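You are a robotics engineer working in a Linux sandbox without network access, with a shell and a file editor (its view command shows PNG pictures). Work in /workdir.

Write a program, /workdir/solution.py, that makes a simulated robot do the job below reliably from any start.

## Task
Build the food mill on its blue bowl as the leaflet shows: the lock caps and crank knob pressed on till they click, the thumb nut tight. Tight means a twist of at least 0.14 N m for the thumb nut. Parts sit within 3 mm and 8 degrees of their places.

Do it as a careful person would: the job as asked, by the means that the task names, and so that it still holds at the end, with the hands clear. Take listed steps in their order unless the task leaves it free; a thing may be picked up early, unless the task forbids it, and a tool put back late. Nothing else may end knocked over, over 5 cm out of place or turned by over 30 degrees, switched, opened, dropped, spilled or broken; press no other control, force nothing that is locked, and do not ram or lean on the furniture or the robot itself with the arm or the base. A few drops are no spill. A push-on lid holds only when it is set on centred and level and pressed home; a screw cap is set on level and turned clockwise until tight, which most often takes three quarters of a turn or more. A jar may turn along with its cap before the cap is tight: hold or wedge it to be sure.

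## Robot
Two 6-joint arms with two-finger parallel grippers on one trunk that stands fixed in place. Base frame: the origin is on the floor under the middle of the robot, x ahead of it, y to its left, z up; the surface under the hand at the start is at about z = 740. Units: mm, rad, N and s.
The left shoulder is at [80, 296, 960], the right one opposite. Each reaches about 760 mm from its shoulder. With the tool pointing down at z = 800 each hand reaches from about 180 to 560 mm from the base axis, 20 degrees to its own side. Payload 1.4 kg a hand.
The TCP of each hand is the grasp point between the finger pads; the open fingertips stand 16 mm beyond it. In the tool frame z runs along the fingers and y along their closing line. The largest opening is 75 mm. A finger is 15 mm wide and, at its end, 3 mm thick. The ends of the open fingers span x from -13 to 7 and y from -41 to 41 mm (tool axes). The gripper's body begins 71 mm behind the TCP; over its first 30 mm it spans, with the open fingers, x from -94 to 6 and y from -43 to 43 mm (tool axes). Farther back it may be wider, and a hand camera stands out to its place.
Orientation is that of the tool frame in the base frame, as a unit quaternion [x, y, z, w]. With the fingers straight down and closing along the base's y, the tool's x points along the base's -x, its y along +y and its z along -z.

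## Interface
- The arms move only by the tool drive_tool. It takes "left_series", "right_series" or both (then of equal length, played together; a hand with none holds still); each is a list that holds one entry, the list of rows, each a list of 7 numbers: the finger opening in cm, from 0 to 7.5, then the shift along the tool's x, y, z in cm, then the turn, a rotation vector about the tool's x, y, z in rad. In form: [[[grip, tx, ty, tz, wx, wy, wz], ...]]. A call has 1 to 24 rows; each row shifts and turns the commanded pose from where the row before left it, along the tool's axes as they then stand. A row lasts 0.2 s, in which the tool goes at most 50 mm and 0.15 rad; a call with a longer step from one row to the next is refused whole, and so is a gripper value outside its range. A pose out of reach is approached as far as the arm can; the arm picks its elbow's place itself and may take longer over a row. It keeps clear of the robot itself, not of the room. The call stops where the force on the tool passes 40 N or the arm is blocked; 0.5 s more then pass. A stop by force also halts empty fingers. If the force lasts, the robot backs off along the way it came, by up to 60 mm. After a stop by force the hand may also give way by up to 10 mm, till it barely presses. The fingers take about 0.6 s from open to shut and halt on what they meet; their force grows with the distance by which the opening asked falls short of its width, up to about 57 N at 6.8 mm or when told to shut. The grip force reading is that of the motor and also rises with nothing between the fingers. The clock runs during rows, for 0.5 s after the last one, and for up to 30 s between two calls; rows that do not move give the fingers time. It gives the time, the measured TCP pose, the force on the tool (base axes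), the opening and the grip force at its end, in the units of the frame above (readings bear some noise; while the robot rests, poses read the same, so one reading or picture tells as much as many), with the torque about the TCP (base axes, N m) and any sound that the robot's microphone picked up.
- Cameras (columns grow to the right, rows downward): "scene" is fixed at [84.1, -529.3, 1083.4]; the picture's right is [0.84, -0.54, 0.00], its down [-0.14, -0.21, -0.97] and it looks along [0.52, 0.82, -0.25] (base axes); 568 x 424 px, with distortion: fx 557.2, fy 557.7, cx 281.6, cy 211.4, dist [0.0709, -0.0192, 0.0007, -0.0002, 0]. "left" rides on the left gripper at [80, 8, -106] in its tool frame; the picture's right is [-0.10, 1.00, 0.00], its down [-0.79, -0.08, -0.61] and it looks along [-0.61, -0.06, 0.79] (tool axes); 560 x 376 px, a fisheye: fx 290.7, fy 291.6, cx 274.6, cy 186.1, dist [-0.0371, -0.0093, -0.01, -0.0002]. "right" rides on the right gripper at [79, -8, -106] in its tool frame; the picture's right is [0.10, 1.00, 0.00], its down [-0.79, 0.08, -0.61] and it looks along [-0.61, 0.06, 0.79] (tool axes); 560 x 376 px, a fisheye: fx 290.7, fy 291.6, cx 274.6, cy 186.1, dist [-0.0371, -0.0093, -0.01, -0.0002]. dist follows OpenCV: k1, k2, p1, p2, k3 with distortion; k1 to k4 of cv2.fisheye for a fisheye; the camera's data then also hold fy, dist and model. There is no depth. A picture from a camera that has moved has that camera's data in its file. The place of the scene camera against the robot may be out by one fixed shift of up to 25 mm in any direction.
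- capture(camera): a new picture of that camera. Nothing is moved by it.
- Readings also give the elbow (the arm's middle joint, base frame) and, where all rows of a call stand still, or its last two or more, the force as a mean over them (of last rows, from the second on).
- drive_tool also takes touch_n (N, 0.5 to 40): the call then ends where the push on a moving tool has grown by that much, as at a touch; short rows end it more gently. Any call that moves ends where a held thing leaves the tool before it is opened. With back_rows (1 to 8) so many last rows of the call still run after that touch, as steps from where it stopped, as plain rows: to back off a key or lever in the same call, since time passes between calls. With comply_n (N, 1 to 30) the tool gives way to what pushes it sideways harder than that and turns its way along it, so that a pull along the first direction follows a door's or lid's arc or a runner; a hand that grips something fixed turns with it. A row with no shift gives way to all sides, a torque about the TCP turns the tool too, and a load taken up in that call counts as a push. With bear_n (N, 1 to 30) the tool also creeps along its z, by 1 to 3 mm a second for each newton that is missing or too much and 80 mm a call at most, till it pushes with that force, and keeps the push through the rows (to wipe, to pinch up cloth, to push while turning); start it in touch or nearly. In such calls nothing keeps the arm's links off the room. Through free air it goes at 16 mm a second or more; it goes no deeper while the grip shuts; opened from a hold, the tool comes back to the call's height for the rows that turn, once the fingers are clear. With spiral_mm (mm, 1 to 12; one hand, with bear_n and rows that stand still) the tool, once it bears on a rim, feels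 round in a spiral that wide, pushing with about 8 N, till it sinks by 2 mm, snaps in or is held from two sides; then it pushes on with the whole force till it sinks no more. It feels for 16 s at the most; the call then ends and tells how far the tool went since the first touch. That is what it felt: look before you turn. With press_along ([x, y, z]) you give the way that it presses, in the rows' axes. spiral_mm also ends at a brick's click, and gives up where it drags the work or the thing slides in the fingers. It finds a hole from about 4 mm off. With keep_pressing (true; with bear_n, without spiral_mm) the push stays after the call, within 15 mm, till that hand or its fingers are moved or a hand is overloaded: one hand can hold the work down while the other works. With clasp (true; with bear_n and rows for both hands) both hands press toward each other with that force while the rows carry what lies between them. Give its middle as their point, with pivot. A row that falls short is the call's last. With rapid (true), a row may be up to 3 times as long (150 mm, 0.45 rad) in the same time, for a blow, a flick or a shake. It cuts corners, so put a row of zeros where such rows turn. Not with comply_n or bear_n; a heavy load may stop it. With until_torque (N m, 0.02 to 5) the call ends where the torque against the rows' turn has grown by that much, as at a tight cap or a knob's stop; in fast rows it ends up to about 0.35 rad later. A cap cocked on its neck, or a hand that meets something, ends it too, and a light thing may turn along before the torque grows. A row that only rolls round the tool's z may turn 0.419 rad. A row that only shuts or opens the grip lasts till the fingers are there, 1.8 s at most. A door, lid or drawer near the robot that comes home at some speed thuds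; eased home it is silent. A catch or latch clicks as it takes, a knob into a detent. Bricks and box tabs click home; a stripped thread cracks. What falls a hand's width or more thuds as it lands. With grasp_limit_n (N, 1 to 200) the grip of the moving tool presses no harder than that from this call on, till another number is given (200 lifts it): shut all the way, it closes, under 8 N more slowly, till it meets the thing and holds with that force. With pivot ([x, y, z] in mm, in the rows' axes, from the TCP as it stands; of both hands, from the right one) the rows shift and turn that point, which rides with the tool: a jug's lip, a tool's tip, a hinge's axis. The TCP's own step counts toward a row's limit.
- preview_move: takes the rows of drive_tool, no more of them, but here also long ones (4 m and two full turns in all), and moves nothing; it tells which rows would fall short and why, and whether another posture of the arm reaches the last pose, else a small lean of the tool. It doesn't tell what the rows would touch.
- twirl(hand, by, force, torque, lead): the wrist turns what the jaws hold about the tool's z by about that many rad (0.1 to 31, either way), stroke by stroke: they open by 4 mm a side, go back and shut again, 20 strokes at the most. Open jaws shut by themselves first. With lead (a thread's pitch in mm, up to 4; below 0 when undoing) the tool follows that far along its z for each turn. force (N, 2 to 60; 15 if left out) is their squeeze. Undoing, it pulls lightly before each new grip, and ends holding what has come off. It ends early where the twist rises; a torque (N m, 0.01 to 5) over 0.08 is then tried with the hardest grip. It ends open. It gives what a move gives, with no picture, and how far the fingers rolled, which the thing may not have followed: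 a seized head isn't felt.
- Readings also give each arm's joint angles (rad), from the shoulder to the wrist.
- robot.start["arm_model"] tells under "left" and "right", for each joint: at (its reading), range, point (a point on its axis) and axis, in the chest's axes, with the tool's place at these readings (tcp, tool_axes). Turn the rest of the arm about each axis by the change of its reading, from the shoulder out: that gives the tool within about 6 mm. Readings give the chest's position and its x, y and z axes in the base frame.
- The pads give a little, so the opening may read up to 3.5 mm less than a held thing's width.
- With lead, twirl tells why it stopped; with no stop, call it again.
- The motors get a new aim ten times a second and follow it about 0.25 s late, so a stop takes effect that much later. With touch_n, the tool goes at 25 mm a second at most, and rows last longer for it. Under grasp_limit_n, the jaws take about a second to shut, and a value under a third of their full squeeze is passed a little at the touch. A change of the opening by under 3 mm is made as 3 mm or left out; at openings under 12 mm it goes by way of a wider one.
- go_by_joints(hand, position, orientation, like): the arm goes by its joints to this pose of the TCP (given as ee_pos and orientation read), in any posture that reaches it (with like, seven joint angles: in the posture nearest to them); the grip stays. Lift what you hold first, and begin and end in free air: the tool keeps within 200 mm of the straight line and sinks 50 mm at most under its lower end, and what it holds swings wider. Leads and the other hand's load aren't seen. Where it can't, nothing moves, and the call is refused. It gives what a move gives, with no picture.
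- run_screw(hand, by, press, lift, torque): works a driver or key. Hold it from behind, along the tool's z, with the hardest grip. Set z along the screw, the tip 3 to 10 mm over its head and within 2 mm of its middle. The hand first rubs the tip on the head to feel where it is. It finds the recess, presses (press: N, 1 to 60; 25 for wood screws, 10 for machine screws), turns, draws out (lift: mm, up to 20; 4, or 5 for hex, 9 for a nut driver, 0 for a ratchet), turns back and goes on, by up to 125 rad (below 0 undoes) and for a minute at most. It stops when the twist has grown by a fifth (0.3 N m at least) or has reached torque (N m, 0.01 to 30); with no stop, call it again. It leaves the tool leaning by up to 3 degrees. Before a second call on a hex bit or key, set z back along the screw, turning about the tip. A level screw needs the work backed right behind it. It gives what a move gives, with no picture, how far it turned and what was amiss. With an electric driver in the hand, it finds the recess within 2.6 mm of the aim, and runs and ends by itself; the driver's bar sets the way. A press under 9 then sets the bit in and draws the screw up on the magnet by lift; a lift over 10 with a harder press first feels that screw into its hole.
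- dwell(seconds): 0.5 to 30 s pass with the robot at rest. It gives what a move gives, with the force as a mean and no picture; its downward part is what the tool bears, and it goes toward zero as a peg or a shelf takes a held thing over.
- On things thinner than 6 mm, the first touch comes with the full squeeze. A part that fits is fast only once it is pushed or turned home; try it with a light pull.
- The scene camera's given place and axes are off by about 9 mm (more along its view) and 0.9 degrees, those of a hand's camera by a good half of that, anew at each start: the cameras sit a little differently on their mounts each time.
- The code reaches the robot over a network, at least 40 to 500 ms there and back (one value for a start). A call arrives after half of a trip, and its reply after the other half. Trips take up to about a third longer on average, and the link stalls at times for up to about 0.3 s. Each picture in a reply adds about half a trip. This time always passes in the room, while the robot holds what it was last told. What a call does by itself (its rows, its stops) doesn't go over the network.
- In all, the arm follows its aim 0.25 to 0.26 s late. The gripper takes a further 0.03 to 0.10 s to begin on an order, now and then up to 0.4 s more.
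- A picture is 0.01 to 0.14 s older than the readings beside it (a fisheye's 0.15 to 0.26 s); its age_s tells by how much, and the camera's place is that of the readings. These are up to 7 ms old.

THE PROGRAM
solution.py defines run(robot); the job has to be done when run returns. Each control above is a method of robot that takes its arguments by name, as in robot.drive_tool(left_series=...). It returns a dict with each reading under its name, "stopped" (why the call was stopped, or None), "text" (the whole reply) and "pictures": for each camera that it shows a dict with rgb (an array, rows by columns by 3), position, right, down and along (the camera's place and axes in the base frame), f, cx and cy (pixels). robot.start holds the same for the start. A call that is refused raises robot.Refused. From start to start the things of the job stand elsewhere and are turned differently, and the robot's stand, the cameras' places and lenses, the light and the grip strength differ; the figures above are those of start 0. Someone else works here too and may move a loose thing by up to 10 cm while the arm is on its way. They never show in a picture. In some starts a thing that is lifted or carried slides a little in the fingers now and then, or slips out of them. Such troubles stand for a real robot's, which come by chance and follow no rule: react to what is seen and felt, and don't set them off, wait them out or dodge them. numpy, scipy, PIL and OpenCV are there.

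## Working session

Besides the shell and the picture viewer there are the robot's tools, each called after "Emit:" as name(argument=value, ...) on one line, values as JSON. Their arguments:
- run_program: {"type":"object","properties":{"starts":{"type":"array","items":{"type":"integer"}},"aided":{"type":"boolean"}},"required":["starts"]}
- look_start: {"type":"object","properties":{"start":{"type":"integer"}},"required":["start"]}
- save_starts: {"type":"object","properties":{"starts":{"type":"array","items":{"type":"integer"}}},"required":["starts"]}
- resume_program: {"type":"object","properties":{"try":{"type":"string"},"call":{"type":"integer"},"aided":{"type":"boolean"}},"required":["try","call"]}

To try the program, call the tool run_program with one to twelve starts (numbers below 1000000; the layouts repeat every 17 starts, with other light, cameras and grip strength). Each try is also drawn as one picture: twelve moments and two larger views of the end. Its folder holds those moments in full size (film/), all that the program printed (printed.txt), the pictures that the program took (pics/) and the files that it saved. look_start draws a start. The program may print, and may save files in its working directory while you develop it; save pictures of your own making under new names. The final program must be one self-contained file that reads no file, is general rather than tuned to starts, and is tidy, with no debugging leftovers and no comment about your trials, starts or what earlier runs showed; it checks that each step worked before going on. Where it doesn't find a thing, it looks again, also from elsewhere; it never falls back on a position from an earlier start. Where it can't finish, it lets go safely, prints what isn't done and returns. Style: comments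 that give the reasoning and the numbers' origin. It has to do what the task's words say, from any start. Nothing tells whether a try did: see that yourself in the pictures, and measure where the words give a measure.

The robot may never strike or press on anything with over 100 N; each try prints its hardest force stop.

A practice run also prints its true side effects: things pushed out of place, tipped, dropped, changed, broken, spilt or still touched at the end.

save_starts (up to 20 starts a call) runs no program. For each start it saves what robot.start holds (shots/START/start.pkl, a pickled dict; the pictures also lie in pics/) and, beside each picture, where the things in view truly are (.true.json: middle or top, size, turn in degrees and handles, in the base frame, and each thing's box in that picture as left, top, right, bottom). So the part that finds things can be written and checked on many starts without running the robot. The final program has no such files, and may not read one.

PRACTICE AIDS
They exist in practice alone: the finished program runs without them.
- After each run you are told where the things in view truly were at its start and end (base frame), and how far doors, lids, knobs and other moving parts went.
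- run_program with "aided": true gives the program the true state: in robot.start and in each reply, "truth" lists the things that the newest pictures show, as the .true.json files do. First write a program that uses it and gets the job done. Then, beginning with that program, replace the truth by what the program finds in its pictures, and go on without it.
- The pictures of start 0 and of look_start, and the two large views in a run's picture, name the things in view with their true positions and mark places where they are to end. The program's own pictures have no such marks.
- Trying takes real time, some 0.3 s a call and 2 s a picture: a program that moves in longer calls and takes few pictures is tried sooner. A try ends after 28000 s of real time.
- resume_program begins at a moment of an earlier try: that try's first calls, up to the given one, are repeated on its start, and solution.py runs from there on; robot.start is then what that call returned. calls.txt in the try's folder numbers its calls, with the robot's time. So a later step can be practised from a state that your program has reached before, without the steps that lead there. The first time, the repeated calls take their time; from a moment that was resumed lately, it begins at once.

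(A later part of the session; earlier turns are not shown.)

```bash
cd /workdir; cat src/i_find.py src/l_screw.py
```

```text
# ----------------------------------------------------------------------------------------------
# Finding things. Colour, mapped onto the table, suggests where a part may be; its edges decide.
# ----------------------------------------------------------------------------------------------

# Each part's colour against the table's, so that neither light nor camera matters: bounds on the
# logarithms of brightness, of red over green, and of yellow over blue.
GREY = ((-0.8, 2), (-0.2, 0.02), (-0.35, -0.055))
GOLD = ((-1.5, 2), (-0.05, 0.34), (0.3, 1.5))
ANY = (-9, 9)
TINTS = {'bowl': (ANY, (-0.8, -0.2), (-1.2, -0.35)), 'bridge': (ANY, (0.42, 1.4), (0, 0.8)),
         'hopper': GREY, 'disc': GREY, 'crank': GREY, 'rotor': GREY, 'nut': GOLD, 'collar': GOLD,
         'knob': ((-2, -0.15), (0.07, 0.38), (0.04, 0.4)), 'cap': ((-3, -0.8), (-0.3, 0.08), (-0.35, 0.1)),
         'spring': ((-1.3, -0.25), (-0.3, 0.04), (-0.35, -0.035)),
         'table': ((-0.65, 0.4), (-0.055, 0.055), (-0.06, 0.1)), 'shade': ((-3, -0.15), ANY, ANY)}
SOFTNESS = np.array([0.06, 0.012, 0.015], np.float32)
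# The wall's place isn't known at first, so the overview keeps the left arm inside its shoulder.
OVERVIEW = [(340, 280), (560, 280), (560, 110), (340, 110), (340, -170), (580, -150), (560, 30), (340, 30)]
MAP_STEP = 2.5
MAP_X, MAP_Y = np.arange(190, 800, MAP_STEP), np.arange(-380, 640, MAP_STEP)


def map_points(z, every=1):
    x, y = np.meshgrid(MAP_X[::every], MAP_Y[::every], indexing='ij')
    return np.stack([x, y, np.full(x.shape, TABLE + z)], -1).astype(np.float32)


def draw(mask, shape, to_pixels):
    for solid in shape.solids:
        cv2.fillConvexPoly(mask, cv2.convexHull(np.round(to_pixels(solid.hull_points())).astype(np.int32)), 1)
    return mask


def grown(mask, by):
    return cv2.dilate(mask, cv2.getStructuringElement(cv2.MORPH_ELLIPSE, (2 * by + 1, 2 * by + 1)))


def tint_of(light):
    red, green, blue = np.moveaxis(np.log(light + 0.003) / 2, -1, 0)
    return np.stack([(red + green + blue) / 3, red - green, (red + green) / 2 - blue], -1)


class Clutter:
    """Whatever else stands on the table, as a grid of distances."""

    def __init__(self, occupied, step):
        self.step, self.gaps = step, ndimage.distance_transform_edt(~occupied) * step - step / 2
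        self.corner = np.array([MAP_X[0], MAP_Y[0], TABLE + step / 2])
        self.middle, self.radius = self.corner, FREE

    def clearance(self, X, enough):
        return min(enough, ndimage.map_coordinates(self.gaps, ((X - self.corner) / self.step).T, order=1, cval=enough).min())


class Finder:
    def __init__(self, cell):
        self.cell, self.belief = cell, cell.belief
        self.table_tints = {}

    # ---- maps of the table

    def open_pixels(self, view):
        """1 where a pixel shows neither a gripper nor a part that is accounted for."""
        mask = np.zeros(view.rgb.shape[:2], np.uint8)
        for shape, pose in self.cell.screens(view):
            if apply(pose, shape.points)[:, 2].min() > 0:
                draw(mask, shape, lambda X: view.pixel(apply(pose, X)))
        return 1 - grown(mask, 4).astype(np.float32)

    def maps(self, views, names, grids):
        """For each grid of points: how much they look like each of the names, as a mean over the
        views in which near ones count more; and how well the points were seen (0 to 1)."""
        totals = [0] * len(grids)
        for view in views:
            layers = np.dstack([self.likeness(view, name) for name in names] + [np.ones_like(view.light[..., 0])])
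            layers *= self.open_pixels(view)[..., None]
            for i, X in enumerate(grids):
                x = apply(inv(view.hand.camera.pose_at(view.states)), X)
                uv = view.pixel(x)
                totals[i] += view.sample(layers, uv) * (view.inside(uv) * np.minimum(300 / norm(x), 1) ** 4)[..., None]
        return [(t[..., :-1] / np.maximum(t[..., -1:], 1e-6), np.minimum(t[..., -1] / 0.15, 1)) for t in totals]

    def table_tint(self, views):
        """The usual colour in a stretch that is table wherever the robot stands."""
        X = map_points(0, 4)
        X = X[(np.abs(X[..., 0] - 480) < 140) & (np.abs(X[..., 1] - 100) < 280)]
        samples = []
        for view in views:
            uv = view.pixel(apply(inv(view.hand.camera.pose_at(view.states)), X))
            u, v = uv[view.inside(uv)].astype(int).T
            samples.append(tint_of(view.light[v, u])[self.open_pixels(view)[v, u] > 0])
        return np.median(np.vstack(samples), 0)

    def tints(self, view):
        """The picture's colours against those of the bare table around each pixel."""
        if view.tints is None:
            tints = tint_of(view.light) - self.table_tints[view.hand]
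            bare = self.open_pixels(view) * np.exp(-0.5 * ((tints / (0.7, 0.03, 0.035)) ** 2).sum(2))
            layers = np.dstack([tints * bare[..., None], bare]).astype(np.float32)
            local = cv2.GaussianBlur(layers, (0, 0), 14) + 0.03 * layers.mean((0, 1)) + (0, 0, 0, 1e-6)
            view.tints = (tints - local[..., :3] / local[..., 3:]).astype(np.float32)
        return view.tints

    def likeness(self, view, name):
        low, high = np.array(TINTS[name], np.float32).T
        within = np.minimum(self.tints(view) - low, high - self.tints(view)) / SOFTNESS
        return (0.5 + 0.5 * np.tanh(within.min(2) / 2))

    def measure_table(self, views):
        """Finds the table's near edge, where its colour ends, and its left edge: a dark gap
        right in front of the wall."""
        (likeness, seen), = self.maps(views, ('table', 'shade'), [map_points(0)])
        middle = np.abs(MAP_Y - 100) < 200
        bare = (likeness[..., 0] * seen)[:, middle].sum(1) / (seen[:, middle].sum(1) + 1)
        self.cell.front = MAP_X[(bare < 0.5) & (MAP_X < 400)].max(initial=MAP_X[0]) + MAP_STEP
        rows = (MAP_X > self.cell.front + 10) & (MAP_X < 620)
        shade = (likeness[..., 1] * seen)[rows].sum(0) / (seen[rows].sum(0) + 10)
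        line = np.convolve(shade, [1 / 4] * 4 + [-1 / 4] * 4, 'same') * (MAP_Y > NEAREST_WALL) * (MAP_Y < 625)
        if line.max() > 0.25:
            self.cell.wall = MAP_Y[line.argmax()]

    def map_clutter(self, views):
        """Marks as taken the space that no view sees through to the table, up to 60 mm high."""
        grids = [map_points(z, 2) for z in np.arange(2.5, 60, 5)]
        maps = self.maps(views, ['table'], grids)
        taken = np.stack([(likeness[..., 0] < 0.12) & (seen > 0.9) for likeness, seen in maps], -1)
        taken = np.logical_and.accumulate(taken, -1) & self.cell.on_table(grids[0], 10)[..., None]
        taken = ndimage.binary_opening(taken, np.ones((3, 3, 1)))
        for part in self.cell.parts:
            if part.known:      # its shadow is no obstacle
                taken[norm(grids[0] - part.middle * (1, 1, 0) - TABLE * UP) < min(part.shape.spread + 14, 75)] = False
        self.cell.clutter = [(Clutter(np.pad(taken, ((0, 0), (0, 0), (0, 6))), 2 * MAP_STEP), np.eye(4))]

    # ---- parts

    def suggestions(self, name, rest, views, around, reach):
        """Poses at which the part's footprint has its colour, with bare table around it."""
        shape = SHAPES[name]
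        points = apply(rest, shape.points)
        widest = points[norm(points[:, :2]) > 0.9 * norm(points[:, :2]).max(), 2].max()
        X = map_points(widest)
        (likeness, seen), = self.maps(views, (name, 'table'), [X])
        layers = np.dstack([likeness * seen[..., None], seen]).astype(np.float32)
        half = int(norm(points[:, :2]).max() / MAP_STEP) + 6
        oblong = lies(rest) or name in ('bridge', 'crank')
        yaws = np.arange(0, math.pi, min(20 * DEG, 8 / shape.radius)) if oblong else [0.0]
        scores = []
        for yaw in yaws:
            T = frame(rot_z(yaw)) @ rest
            inside = draw(np.zeros((2 * half + 1,) * 2, np.uint8), shape, lambda P: apply(T, P)[:, 1::-1] / MAP_STEP + half)
            ring = grown(inside, 5) - grown(inside, 2)
            a, b = (cv2.filter2D(layers, -1, (k / k.sum()).astype(np.float32)) for k in (inside, ring))
            scores.append(a[..., 0] / np.maximum(a[..., 2], 0.6) * (b[..., 1] + 0.05) / (b[..., 2] + 0.1))
        score = np.max(scores, 0) * (norm(X[..., :2] - around) < reach) * self.cell.on_table(X, -8)
        found = []
        while len(found) < 4 and score.max() > max([0.2] + [0.6 * s for s, _ in found]):
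            i = np.unravel_index(score.argmax(), score.shape)
            found.append((score[i], frame(rot_z(yaws[np.argmax([s[i] for s in scores])]), (*X[i][:2], TABLE)) @ rest))
            score[norm(X - X[i]) < shape.spread + 12] = 0
        return found

    def lay(self, part, pose, mm, degrees):
        """Takes the part to rest on the table about there."""
        self.belief.put(part, None, pose, np.full(6, 1e-3))
        self.belief.loosen(part, spreads((mm, mm, 0.15), (0.1, 0.1, degrees)), shift(*apply(pose, part.shape.middle)))

    def plain_views(self, part, views):
        """The views that show most of the part, best first."""
        fits = [(self.cell.overlay(view, part), view) for view in views]
        return [view for fit, view in sorted(fits, key=lambda f: -f[0].seen ** 2 / f[0].scale)
                if fit.seen > 0.55 and fit.scale < 1.7]

    def best_turn(self, part, views, turns, pivot=(0, 0, 0)):
        """Which of the turns about its z fits the part best, and the score of each."""
        scores = np.zeros(len(turns))
        for view in views:
            pose, screens = self.belief.between(view.hand.camera, part, view.states)[0], self.cell.screens(view, [part])
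            for i, turn in enumerate(turns):
                fit = Fit(view, part.shape, pose @ turning(pivot, turn), screens)
                if len(fit.X) > 10:
                    uv, normals, _ = fit.project()
                    scores[i] += view.edge_score(uv, normals)
        return turns[scores.argmax()], scores

    def judge(self, part, pose, views):
        """Takes the part to be at the pose, and gives how well its edges then agree with the views."""
        before = self.belief.snapshot()
        self.lay(part, pose, 3 + 0.06 * part.shape.radius, 8)
        views = self.plain_views(part, views)[:3]
        if part.name in ('hopper', 'rotor') and views:
            # Their colour shows only the middle; the ears and blades then tell the turn.
            for view in views:
                self.cell.measure(view, [part])
            pose = part.pose @ frame(rot_z(self.best_turn(part, views, np.arange(0, math.pi, 6 * DEG))[0]))
            self.belief.restore(before)
            self.lay(part, pose, 3, 8)
        matches = [self.cell.measure(view, [part])[part].match for view in views]
        return (sum(matches) + 0.25) / (len(matches) + 0.5)

    def find(self, part, views, around=(0, 0), reach=FREE, rests=None):
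        """Looks for the part in the views; gives whether it was found."""
        part.known = False
        before, best = self.belief.snapshot(), (0.0, None)
        for rest in rests or [lying(part.name) if part.name == 'knob' else standing(part.name)]:
            for colour, pose in self.suggestions(part.name, rest, views, around, reach):
                middle = apply(pose, part.shape.middle)
                for turn in (0, math.pi) if part.name == 'crank' else (0,):
                    match = self.judge(part, turning(middle, turn) @ pose, views)
                    if match > 0.66 and colour > (0.47 if part.name == 'cap' else 0.3) and match + colour > best[0]:
                        best = match + colour, self.belief.snapshot()
                    self.belief.restore(before)
        if best[1]:
            self.belief.restore(best[1])
        return part.known

    def find_all(self, views):
        """Looks for each missing part, the plainest first: they calibrate the views for the rest."""
        for _ in range(2):
            for name in ('bowl', 'bridge', 'disc', 'hopper', 'rotor', 'nut', 'collar', 'knob', 'crank', 'cap', 'spring'):
                if name == 'hopper':
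                    self.measure_table(views)
                for part in self.cell.parts:
                    if part.name == name and not part.known:
                        self.find(part, views)

    # ---- going to look

    def sweep(self, points, distance=310):
        """Pictures of the table about the points, each taken by the nearer arm."""
        cell, views = self.cell, []
        for x, y in points:
            hand = cell.left if y > 70 else cell.right
            cell.park(cell.other(hand))
            try:
                # Two openings in turn show where the camera sits on the gripper.
                cell.go_see(hand, np.array([x, y, TABLE]), distance, (10 if x > 450 else -5) * DEG, 40 if hand.grip > 60 else 75)
            except Setback:
                continue
            views.append(hand.photograph())
            cell.measure_fingers(views[-1])
        return views

    def outskirts(self):
        y = max(self.cell.wall - 100, 300)
        return [(350, y), (500, y), (640, 330), (660, 100), (680, -120), (420, -260)]

    def survey(self):
        """Finds the table's edges, the parts, and what else stands about."""
        views = self.sweep(OVERVIEW)
        for hand in self.cell.hands:
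            self.table_tints[hand] = self.table_tint([view for view in views if view.hand is hand])
        self.find_all(views)
        for points in (self.outskirts()[:2], self.outskirts()[2:]):
            if not all(part.known for part in self.cell.parts):
                views += self.sweep(points)
                self.find_all(views)
        self.map_clutter(views)

    def search(self, part, rests=None):
        """Looks for a part that isn't where it was: nearby first, then all over the table."""
        x, y = part.middle[:2]
        nearby = [(x, y), (x + 60, y + 50), (x - 50, y - 50)] if part.known else []
        views = self.sweep(nearby, 270)
        if views and self.find(part, views, (x, y), 170, rests):
            return
        for points in (OVERVIEW, self.outskirts()):
            views += self.sweep(points)
            if self.find(part, views, rests=rests):
                return
        raise Setback(f'the {part.name} is nowhere to be seen')

    def confirm(self, hand, part):
        """Looks at a loose part and its neighbours from close by; gives whether it is still there."""
        cell = self.cell
        cell.go_see(hand, part.middle, 230, 15 * DEG, 75)
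        near = [p for p in cell.parts if p.known and p.parent is None and p is not part and norm(p.middle - part.middle) < 170]
        self.belief.loosen(part, spreads((1.5, 1.5, 0), (0, 0, 2)), shift(*part.middle))
        view = cell.look(hand, sorted(near, key=lambda p: -p.shape.radius) + [part])
        for thing in near:
            fit = view.fits[thing]
            if fit.seen > 0.7 and fit.match < 0.35 and not any(p.parent is thing for p in cell.parts):
                before = self.belief.snapshot()
                if not self.find(thing, [view], thing.middle[:2], 130):
                    self.belief.restore(before)
        return view.fits[part].match > 0.55

    def orient(self, hand, part):
        """Tells which end of a lying part has the bore: from the front it shows as a dark spot."""
        axis, heading = math.atan2(part.pose[1, 2], part.pose[0, 2]), hand.heading_to(part.middle)
        for aside in (0.7, 1.0, 0.4):
            self.cell.go_see(hand, part.middle, 210, 25 * DEG, 75, heading + aside * wrap(axis - heading, math.pi))
            view = self.cell.look(hand, [part])
            T = view.fits[part].pose
            eye, height = inv(T)[:3, 3], part.shape.height
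            end = height * (eye[2] > height / 2)
            if view.fits[part].good and abs(unit(eye - end * UP)[2]) > 0.42:
                core, face = (view.sample(view.light, view.pixel(apply(T, np.vstack(
                    [sample_circle(0, 0, end, r, 1)[0] for r in radii])))[None]).mean() for radii in ((1, 2.2), (6.3, 7.3)))
                # A bore gives under 0.15 of the face's light, a closed end over 0.55.
                if (core < 0.35 * face) != (end == 0):
                    self.lay(part, turning(part.middle, math.pi) @ part.pose, 1.5, 3)
                    self.cell.measure(view, [part])
                return
        raise Setback(f'the ends of the {part.name} can\'t be told apart')


class Screwing:
    """Screws the thumb nut down and tightens it. The mill stands too far off for the tool to
    point straight down, so the leaning tool swings about the shaft, stroke by stroke. Nothing
    holds the rotor but its friction on the disc, so the hand pushes down while it turns."""

    def __init__(self, builder, nut):
        self.builder, self.cell, self.belief, self.hand, self.nut = builder, builder.cell, builder.belief, builder.hand, nut
        self.rotor, self.crank = self.cell.part('rotor'), self.cell.part('crank')
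        self.heading = self.hand.heading_to(nut.middle)
        self.angle = wrap(yaw_of(self.hand.pose) + math.pi - self.heading)
        self.hold = inv(frame(rot_z(self.heading + self.angle), nut.pose[:3, 3])) @ self.hand.pose
        self.low = self.high = 0.0

    def pose(self, angle):
        return frame(rot_z(self.heading + angle), self.nut.pose[:3, 3]) @ self.hold

    def widest(self, side):
        """How far the tool can swing to that side."""
        for limit in range(80, 9, -10):
            try:
                path = self.hand.arc(self.pose, self.angle, side * (limit + 4) * DEG)
            except Setback:
                continue
            if self.hand.chain.room(path[-1]) > 3 * DEG and self.hand.allowed(path):
                return side * limit * DEG
        return 0.0

    def stroke(self, to, push, pieces=1):
        """Turns the held nut while pushing down; gives the twist read after each piece."""
        hand, asked, twists = self.hand, 1.5 * push, []
        start = hand.pose
        q = hand.straight(self.pose(self.angle))[-1]
        for _ in range(4):
            hand.drive([hand.pushing(q, -asked * UP)], 2)
            if push < 10 or hand.force[2] > push - 2 or hand.halted:
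                break
            asked += 1.2 * (push - hand.force[2])
        for a in np.linspace(self.angle, to, pieces + 1)[1:]:
            hand.drive([hand.pushing(q, -asked * UP) for q in hand.arc(self.pose, self.angle, a, (3.4 if pieces > 1 else 6) * DEG)])
            if hand.halted:
                raise Setback(f'turning the nut was stopped: {hand.halted}')
            self.angle = a
            twists.append(hand.torque[2] + cross((hand.pose[:3, 3] - self.nut.pose[:3, 3]) / 1000, hand.force)[2])
        hand.drive(hand.straight(self.pose(to)), 2)
        return wrap(yaw_of(start) - yaw_of(hand.pose)), twists

    def regrip(self, angle, look=False):
        hand = self.hand
        hand.set_grip(PINCH['nut'][0] + 10)
        self.hold = pinch(math.acos(-self.hold[2, 2]), *PINCH['nut'][1:])
        hand.follow(hand.arc(self.pose, self.angle, angle))
        self.angle = angle
        if look:
            self.measure()
        hand.settle(self.pose(angle), PADS[:3, 3], 1.0, 3)
        hand.set_grip(0, grasp_limit_n=200)
        if abs(hand.state.opening - PINCH['nut'][0] + 1) > 3:
            raise Setback(f'the fingers closed to {hand.state.opening} mm on the nut')

    def measure(self):
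        self.builder.disturb(1.2)
        self.belief.loosen(self.nut, spreads((0.3, 0.3, 0.5), 0))
        return self.cell.look(self.hand, [self.nut])

    def run(self):
        hand, nut = self.hand, self.nut
        self.belief.attach(nut, self.rotor)
        hand.load = None
        self.belief.assume(self.rotor, nut, frame(rot_z(yaw_of(nut.local)), SEATS['nut'][1] * UP), spreads(0.3, (0.2, 0.2, FREE)))
        self.cell.park(self.cell.right)
        self.low, self.high = self.widest(-1), self.widest(1)
        turned = 0.0
        for count in range(40):
            turn, twists = self.stroke(self.low, 6, 4 if count % 4 == 0 else 1)
            turned += turn
            nut.local = raised(nut.local, -min(THREAD * turn / (2 * math.pi), nut.local[2, 3] - NUT_HOME))
            if turned > 6.0 * 2 * math.pi:
                break
            self.regrip(self.high, count % 2 == 0)
        for count in range(6):
            self.regrip(self.high * 0.6, True)
            turn, twists = self.stroke(self.low * 0.6, 28, 6)
            if min(twists[1:]) > 0.22:
                break
        hand.set_grip(45)
        hand.line(raised(hand.pose, 45))
        self.measure()


def run(robot):
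    builder = Builder(robot)
    builder.build()
```

```bash
cd /workdir; cat src/j_carry.py src/k_build.py
```

```text
# ----------------------------------------------------------------------------------------------
# Taking a part up and putting it down.
# ----------------------------------------------------------------------------------------------

ROUND = [i * 15 * DEG for i in range(24)]
# The turns about its axis that leave a part the same for the fingers.
TURNS = {'hopper': [0, math.pi], 'bridge': [0, math.pi], 'crank': [0]}
# Width between the fingers, height of the fingertips over the foot, and top of the gripped wall.
PINCH = {'disc': (11, 11, 28), 'rotor': (11, 52, 77), 'spring': (15, 7, 20), 'collar': (22, 2, 10),
         'bridge': (22, 2, 10), 'cap': (16.5, 5, 16.5), 'crank': (22.5, 2, 10), 'nut': (26.5, 11, 21.5),
         'knob': (22, 14, 31.5)}
PADS = shift(z=10)                  # the middle of a pinch, in the tool's frame
AWKWARD = 22                        # beyond this strain, a part is first moved to a better place


class Hold:
    """A way to hold a part: the tool's pose in the part's frame."""

    def __init__(self, tool, width, cost, slant=np.zeros(3)):
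        self.tool, self.width, self.cost = tool, width, cost
        self.slant = slant          # sideways part of the way in, for each mm of its height

    def turned(self, turn):
        R = rot_z(turn)
        return Hold(frame(R) @ self.tool, self.width, self.cost, R @ self.slant)

    def at(self, pose, back=0.0):
        """The tool's pose for a part's pose, drawn back along the way in."""
        return raised(pose @ shift(*self.slant * back) @ self.tool, back)


def pinch(pitch, tips, top):
    """The tool's pose for gripping an upright wall on the z axis. The fingers' lowest corner is
    at the height 'tips', and the middle of the pads meets the middle of the wall they cover."""
    R = aimed(0, pitch)
    z = tips - min((R @ (x, 0, 16))[2] for x in (FINGER_FRONT, FINGER_SECTIONS[0][1]))
    covered = min(top - tips, 24)
    pad = R @ (-0.15 * covered, 0, 16 - covered / 2)
    return frame(R, (-pad[0], 0, z))


def holds_for(name, pose):
    if lies(pose):
        # Taken with the tool leaned back, it stands upright once the tool leans forward.
        width, along = 2 * SHAPES[name].spread, 0.1 * SHAPES[name].height
        return [Hold(inv(lying(name)) @ frame(rot_z(heading), (along, 0, 0)) @ pinch(p * DEG, 2, width), width, cost)
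                for p, cost in ((-30, 0), (-22, 1), (-14, 2), (0, 3), (12, 2), (22, 1), (35, 2)) for heading in (0, math.pi)]
    # Leaned by 22 degrees, a finger is symmetric about the vertical and needs the least room.
    pitches = [(p * DEG, abs(p - 22) / 8) for p in (22, 30, 12, 38, 46, 0)]
    if name == 'hopper':
        # By the wall, which leans out by 21 degrees and is 57 mm from the axis 14 mm under the rim.
        found = []
        for bearing, side, (pitch, cost) in itertools.product(range(45, 136, 15), (1, -1), pitches[:4]):
            wall = frame(rot_z((bearing - 90 * side) * DEG)) @ frame(rot_x(-side * 21 * DEG), (0, side * 55.7, 55))
            found.append(Hold(wall @ pinch(pitch, -12, 14), 3.5, cost + abs(bearing - 90) / 45,
                              wall[:3, 2] / wall[2, 2] - UP))
        return found
    width, tips, top = PINCH[name]
    bearings = (0, 20, -20, 180, 160, 200) if name == 'crank' else (0,)
    return [Hold(frame(rot_z(b * DEG)) @ pinch(pitch, tips, top), width, cost + abs(wrap(b, 180)) / 20)
            for pitch, cost in pitches for b in bearings]


class Porter:
    """Plans holds and carries them out."""

    def __init__(self, cell, finder):
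        self.cell, self.belief, self.finder = cell, cell.belief, finder

    # ---- planning

    def strain(self, hand, hold, pose, obstacles, spare, back):
        """How awkward it is to hold a part at that pose with the fingers 'spare' mm open, and to
        come or go by 'back' mm; endless if it can't be done."""
        T = hold.at(pose)
        q = hand.reach(T)
        if q is None:
            return FREE
        room = min(hand.chain.room(q), hand.chain.room(hand.reach(hold.at(pose, back), q)))
        if room < 0:
            return FREE
        gap = min(self.cell.clearance(hold.at(pose, b), hold.width + spare, obstacles, enough=12, table=False)
                  for b in (0, 12, 30))
        if gap < 1.5:
            return FREE
        return 0.5 * (12 - gap) + 0.4 * max(0, 12 - room / DEG) + abs(q[5]) + abs(q[4] - math.pi / 2)

    def easiest(self, hand, hold, name, poses, obstacles, spare, back):
        """The least strain over the poses and the part's turns: (strain, turned hold, pose)."""
        best = FREE, None, None
        for pose, turn in itertools.product(poses, [0] if lies(poses[0]) else TURNS.get(name, ROUND)):
            option = hold.turned(turn)
            T = option.at(pose)
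            aside = abs(wrap(yaw_of(T @ frame(rot_z(math.pi / 2))) - math.pi / 2 - hand.heading_to(T[:3, 3])))
            if aside < 110 * DEG and aside < best[0]:
                strain = self.strain(hand, option, pose, obstacles, spare, back)
                if strain < best[0]:
                    best = strain, option, pose
        return best

    def plan(self, hand, part, start, goals, rise):
        """The easiest way from the start pose to one of the goals: (cost, hold at the start,
        the part's pose at the goal for that same hold), or None."""
        others = self.cell.obstacles(part)
        best = None
        for hold in sorted(holds_for(part.name, start), key=lambda h: h.cost):
            if best and hold.cost > best[0]:
                break
            there, taken, _ = self.easiest(hand, hold, part.name, [start], others + [(part.shape, inv(start))], 20, 45)
            if there == FREE:
                continue
            here, given, goal = self.easiest(hand, hold, part.name, goals, others, 8, rise)
            if here < FREE and (best is None or hold.cost + there + here < best[0]):
                best = hold.cost + there + here, taken, given.at(goal) @ inv(taken.tool)
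        return best

    def free_spots(self, part):
        """Places on the table that both arms reach, with room for the part and the fingers."""
        others = self.cell.obstacles(part)
        spots = []
        for x, y in itertools.product(range(300, 521, 20), range(-100, 201, 20)):
            column = np.array([(x, y, TABLE + z) for z in (3, 15, 30, 60)], float)
            gap = min(shape.clearance(apply(into, column), 150) for shape, into in others) - part.shape.spread
            if gap > 12 and self.cell.on_table(column[0], part.shape.spread + 15):
                spots.append((math.hypot(x - 390, y - 70) / 30 + max(0, 45 - gap) / 4, x, y))
        return [shift(x, y, TABLE) for _, x, y in sorted(spots)]

    # ---- holding

    def pick(self, hand, part, hold):
        cell = self.cell
        span = min(hold.width + 24, 75)
        cell.travel(hand, hold.at(part.pose, 45), max(span, 45))
        for back in (14, 1):
            if not cell.look(hand, [part]).fits[part].good:
                raise Setback(f'the {part.name} is not where it was seen')
            hand.grip = span
            hand.line(hold.at(part.pose, back), step=6 + back)
        hand.settle(hold.at(part.pose), (0, 0, 12), within=1.0)
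        hand.set_grip(0, grasp_limit_n=200)
        # The pads give, so the opening reads up to 3.5 mm short of the width.
        if not max(hold.width - 4.5, 1.5) < hand.state.opening < hold.width + 2.5:
            raise Setback(f'the fingers closed to {hand.state.opening} mm on the {part.name}')
        self.belief.attach(part, hand)
        hand.load, hand.held_width = part, hand.state.opening
        # The pads centre the part and square it up; along them it stays where it was.
        self.belief.loosen(part, spreads((0.4, 2, 0.4), (3, 1, 3)), hand.pose @ PADS)
        self.belief.assume(hand, part, inv(hold.tool), spreads((FREE, 0.3, FREE), (1, FREE, 1)), hold.tool @ PADS)
        hand.line(raised(hand.pose, 35))
        self.check_load(hand)

    def check_load(self, hand, things=()):
        """Measures how the part lies in the fingers by now, and the things too."""
        part = hand.load
        if hand.emptied():
            raise Setback(f'the {part.name} has slipped out of the fingers')
        self.belief.loosen(part, spreads((0.7, 0.05, 0.7), (0.2, 2, 0.2)), hand.pose @ PADS)
        before = self.belief.snapshot()
        view = self.cell.look(hand, [*things, part])
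        if view.fits[part].match < 0.6:
            first = self.belief.snapshot()
            self.belief.restore(before)
            self.belief.loosen(part, spreads((4, 0.2, 4), (0.5, 10, 0.5)), hand.pose @ PADS)
            if self.cell.measure(view, [*things, part])[part].match < view.fits[part].match + 0.05:
                self.belief.restore(first)
                if not view.fits[part].good:
                    raise Setback(f'the {part.name} can\'t be made out in the fingers')
        return view

    def tool_for(self, hand, pose):
        """The tool's pose that gives the held part this pose."""
        return pose @ inv(hand.load.local)

    def hover(self, hand, pose, within):
        """Brings the held part's foot there."""
        T = self.tool_for(hand, pose)
        hand.line(T, 12)
        hand.settle(T, hand.load.local[:3, 3], within)

    def lower(self, hand, pose):
        """Lowers the held part toward the pose until it bears on something, and gives how high
        over the pose that is. In free air friction changes the force read by up to 3 N."""
        def height():
            return hand.load.pose[2, 3] - pose[2, 3]

        free, planned, level = hand.force[2], hand.straight(self.tool_for(hand, raised(pose, height())))[-1], height()
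        while level > -9 and hand.force[2] < free + 4:
            level -= 3
            q = hand.straight(self.tool_for(hand, raised(pose, level)))[-1]
            hand.drive([hand.aim + q - planned + 0.6 * (planned - hand.state.q)], 2)
            planned = q
            if hand.halted:
                raise Setback(f'lowering the {hand.load.name} was stopped: {hand.halted}')
        return height() + hand.SAG * (hand.force[2] - free)

    def let_go(self, hand, parent, spare=10, back=40):
        part = hand.load
        hand.aim = hand.state.q
        self.belief.attach(part, parent)
        hand.load = None
        hand.set_grip(hand.state.opening + spare)
        hand.line(raised(hand.pose, back))

    def set_down(self, hand, pose):
        part = hand.load
        self.cell.travel(hand, self.tool_for(hand, raised(pose, 30)))
        self.check_load(hand)
        self.hover(hand, raised(pose, 5), 1.5)
        self.lower(hand, pose)
        self.let_go(hand, None, 14)
        self.belief.loosen(part, spreads(2, 3))
        self.belief.assume(None, part, pose, spreads((FREE, FREE, 0.15), (0.1, 0.1, FREE)), frame(pose[:3, :3].T))
        self.cell.look(hand, [part])

    # ---- fetching

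    def locate(self, part):
        """Makes sure where a loose part is just now."""
        cell = self.cell
        if part.known:
            hand = cell.left if part.middle[1] > -20 else cell.right
            cell.park(cell.other(hand))
            if not self.finder.confirm(hand, part):
                self.finder.search(part)
        else:
            self.finder.search(part)
        if lies(part.pose):
            hand = cell.left if part.middle[1] > -20 else cell.right
            cell.park(cell.other(hand))
            self.finder.orient(hand, part)

    def fetch(self, part, goals, rise):
        """Gets the part into the left hand, held so that it can go to one of the goals; gives
        that goal."""
        left, right = self.cell.hands
        self.locate(part)
        plan = self.plan(left, part, part.pose, goals, rise)
        if plan is None or plan[0] > AWKWARD:
            if self.bring_near(part, goals, rise):
                plan = self.plan(left, part, part.pose, goals, rise)
        if plan is None:
            raise Setback(f'there is no way to hold the {part.name}')
        self.cell.park(right)
        self.pick(left, part, plan[1])
        return plan[2]

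    def bring_near(self, part, goals, rise):
        """Moves the part to where the left hand can take it well; gives whether there was a way."""
        cell = self.cell
        rest = lying(part.name) if lies(part.pose) else standing(part.name)
        yaws = ROUND[::2] if part.name in TURNS or lies(part.pose) else [0]
        for spot in self.free_spots(part)[:6]:
            poses = [spot @ frame(rot_z(a)) @ rest for a in yaws]
            poses = [p for p in poses if (self.plan(cell.left, part, p, goals, rise) or [FREE])[0] < AWKWARD]
            plans = [(self.plan(hand, part, part.pose, poses, 35), hand) for hand in cell.hands if poses]
            plans = [p for p in plans if p[0]]
            if plans:
                (_, hold, pose), hand = min(plans, key=lambda p: p[0][0])
                cell.park(cell.other(hand))
                self.pick(hand, part, hold)
                self.set_down(hand, pose)
                return True
        return False


# ----------------------------------------------------------------------------------------------
# Building the mill, in the leaflet's order.
# ----------------------------------------------------------------------------------------------

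# For each part: what carries it, the height of its foot over that one's, how far above that
# seat it first meets the mill, and how high over the seat it is brought in.
SEATS = {'hopper': ('bowl', 44, 10, 45), 'disc': ('hopper', 3, 10, 90), 'rotor': ('disc', 3, 26, 85),
         'spring': ('rotor', 34, 65, 85), 'collar': ('rotor', 54, 45, 65), 'bridge': ('hopper', 71, 34, 55),
         'cap': ('hopper', 81, 11, 35), 'crank': ('rotor', 77.5, 21, 45), 'nut': ('rotor', 95.5, 4, 35),
         'knob': ('crank', 6, 19.5, 40)}
NUT_HOME, THREAD = 89.0, 1.0        # the nut's foot over the rotor's when screwed down; the pitch
HEX = 60 * DEG                      # the crank sits on a hexagon of the shaft


class Builder:
    def __init__(self, robot):
        self.cell = Cell(robot)
        self.finder = Finder(self.cell)
        self.porter = Porter(self.cell, self.finder)
        self.belief, self.hand = self.cell.belief, self.cell.left
        self.done = []

    # ---- putting a part on

    def seats(self, part):
        """The poses that the part may take, in the frame of what carries it."""
        carrier, height = SEATS[part.name][:2]
        if part.name == 'hopper':
            # With the ears toward the left arm, the fingers later close across the bridge.
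            bowl = self.cell.part(carrier).pose
            ahead = self.hand.heading_to(bowl[:3, 3]) - yaw_of(bowl)
            return [frame(rot_z(ahead + a * DEG), height * UP) for a in (0, 15, -15)]
        if part.name == 'cap':
            taken = [np.sign(p.local[0, 3]) for p in self.done if p.name == 'cap']
            return [shift(side * POST_X, 0, height) for side in (1, -1) if side not in taken]
        if part.name == 'crank':
            return [frame(rot_z(k * HEX), height * UP) for k in range(6)]
        return [shift(PIN_X * (part.name == 'knob'), 0, height)]

    def disturb(self, mm):
        """Admits that a touch may have shifted the mill, and turned the hopper in the bowl."""
        bowl, hopper = self.cell.part('bowl'), self.cell.part('hopper')
        self.belief.loosen(bowl, spreads((mm, mm, 0), (0, 0, 0)))
        if hopper.parent is bowl:
            self.belief.loosen(hopper, spreads((0.1, 0.1, 0), (0, 0, mm)))

    def look_twice(self, part, carrier):
        """Each camera is unsure along its own line of sight; the two cross at about 60 degrees."""
        self.porter.check_load(self.hand, [carrier])
        self.cell.look(self.cell.right, [carrier, part])

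    def insert(self, part):
        """Fetches the part and lowers it until it rests on its seat; gives the seat."""
        cell, porter, hand = self.cell, self.porter, self.hand
        name, _, meets, rise = SEATS[part.name]
        carrier = cell.part(name)
        seat = inv(carrier.pose) @ porter.fetch(part, [carrier.pose @ s for s in self.seats(part)], rise)
        cell.travel(hand, porter.tool_for(hand, raised(carrier.pose @ seat, rise)))
        self.disturb(0.5)
        view = porter.check_load(hand, [carrier])
        if not any(view.fits[p].good for p in view.fits if p in self.done + [cell.part('bowl')]):
            raise Setback('the mill is not where it was seen')
        cell.go_see(cell.right, apply(carrier.pose @ seat, max(meets, rise - 30) * UP), 230, 62 * DEG, 75)
        cell.look(cell.right, [carrier, part])
        level = meets + 3
        hand.line(porter.tool_for(hand, raised(carrier.pose @ seat, level + 3)))
        # The bores have about 0.5 mm of play. Where one catches, it is lifted and measured
        # again, and after that tried a little to each side.
        for aside in [(0, 0), (0, 0), (0.7, 0), (-0.7, 0), (0, 0.7), (0, -0.7), (0, 0), (0, 0)]:
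            self.look_twice(part, carrier)
            goal = shift(*aside) @ carrier.pose @ seat
            porter.hover(hand, raised(goal, level), 0.5)
            height = porter.lower(hand, goal)
            if height < (6 if part.name in ('cap', 'knob') else 2.5):
                return seat
            level = height + 3
            hand.aim = hand.state.q
            hand.line(porter.tool_for(hand, raised(goal, level + 1)))
            self.disturb(0.5)
        raise Setback(f'the {part.name} catches {height:.0f} mm over its seat')

    def press(self, part, seat, clicks):
        """Pushes harder and harder until the part clicks. The push leans toward the middle of
        the bowl's foot, so that it can't tip the mill."""
        hand, goal = self.hand, self.cell.part(SEATS[part.name][0]).pose @ seat
        inward = (self.cell.part('bowl').pose[:3, 3] - goal[:3, 3]) * (1, 1, 0)
        direction = unit(unit(inward) * (norm(inward) - 42) / 125 - UP)
        q = hand.straight(self.porter.tool_for(hand, goal))[-1]
        for asked in range(12, 61, 6):      # about 0.6 of it arrives
            if self.cell.clicks > clicks:
                break
            hand.drive([hand.pushing(q, asked * direction)], 3)
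            if hand.halted:
                break
        hand.drive([q], 2)
        if self.cell.clicks == clicks:
            raise Setback(f'the {part.name} does not click')

    def leave(self, part, seat):
        """Lets go of the part and looks whether it sits."""
        cell, carrier = self.cell, self.cell.part(SEATS[part.name][0])
        self.porter.let_go(self.hand, carrier, 16 if part.name == 'hopper' else 10, 70 if part.name == 'disc' else 45)
        self.disturb(0.7)
        # A free crank droops by about 8 degrees until the nut is on.
        droop = 5 if part.name == 'crank' else 0
        self.belief.loosen(part, spreads(1.2, (1.5, 1.5 + droop, 1.5)))
        seen = [cell.look(hand, [carrier, part]).fits[part].good for hand in cell.hands]
        off = inv(seat) @ part.local
        if not any(seen):
            raise Setback(f'the {part.name} is not seen on the mill')
        if norm(off[:3, 3]) > 2.5 or tilt_of(off) > (5 + 2 * droop) * DEG:
            raise Setback(f'the {part.name} sits {norm(off[:3, 3]):.1f} mm and {tilt_of(off) / DEG:.0f} degrees off')
        self.belief.assume(carrier, part, seat, spreads((0.5, 0.5, 0.3), (0.3, FREE if droop else 0.3, FREE)))

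    def mount(self, part):
        clicks = self.cell.clicks
        if part.name == 'hopper':
            self.porter.locate(self.cell.part('bowl'))
        seat = self.insert(part)
        if part.name in ('cap', 'knob'):
            self.press(part, seat, clicks)
        if part.name == 'nut':
            Screwing(self, part).run()
        else:
            self.leave(part, seat)

    # ---- setbacks

    def withdraw(self, hand):
        """Lifts the hand clear, and puts back on the table what it holds."""
        part = hand.load
        hand.aim = hand.state.q
        if part is not None and hand.emptied():
            self.belief.attach(part, None)
            hand.load = part = None
        if part is None:
            hand.set_grip(min(hand.state.opening + 12, 75))
        for rise in (70, 45, 20):
            if hand.reach(raised(hand.pose, rise), hand.state.q) is not None:
                hand.line(raised(hand.pose, rise), 12)
                break
        if part is not None:
            self.cell.park(self.cell.other(hand))
            rest = lying(part.name) if part.name == 'knob' else standing(part.name)
            heading = yaw_of(part.pose) if part.name != 'knob' else hand.heading_to(part.middle)
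            self.porter.set_down(hand, self.porter.free_spots(part)[0] @ frame(rot_z(heading)) @ rest)

    def build(self):
        self.finder.survey()
        for part in self.cell.parts[1:]:
            for attempts_left in range(3, -1, -1):
                try:
                    self.mount(part)
                    break
                except Setback as setback:
                    print(f'{part.name}: {setback}')
                    for hand in self.cell.hands:
                        self.withdraw(hand)
                    if not attempts_left:
                        raise
            self.done.append(part)
```

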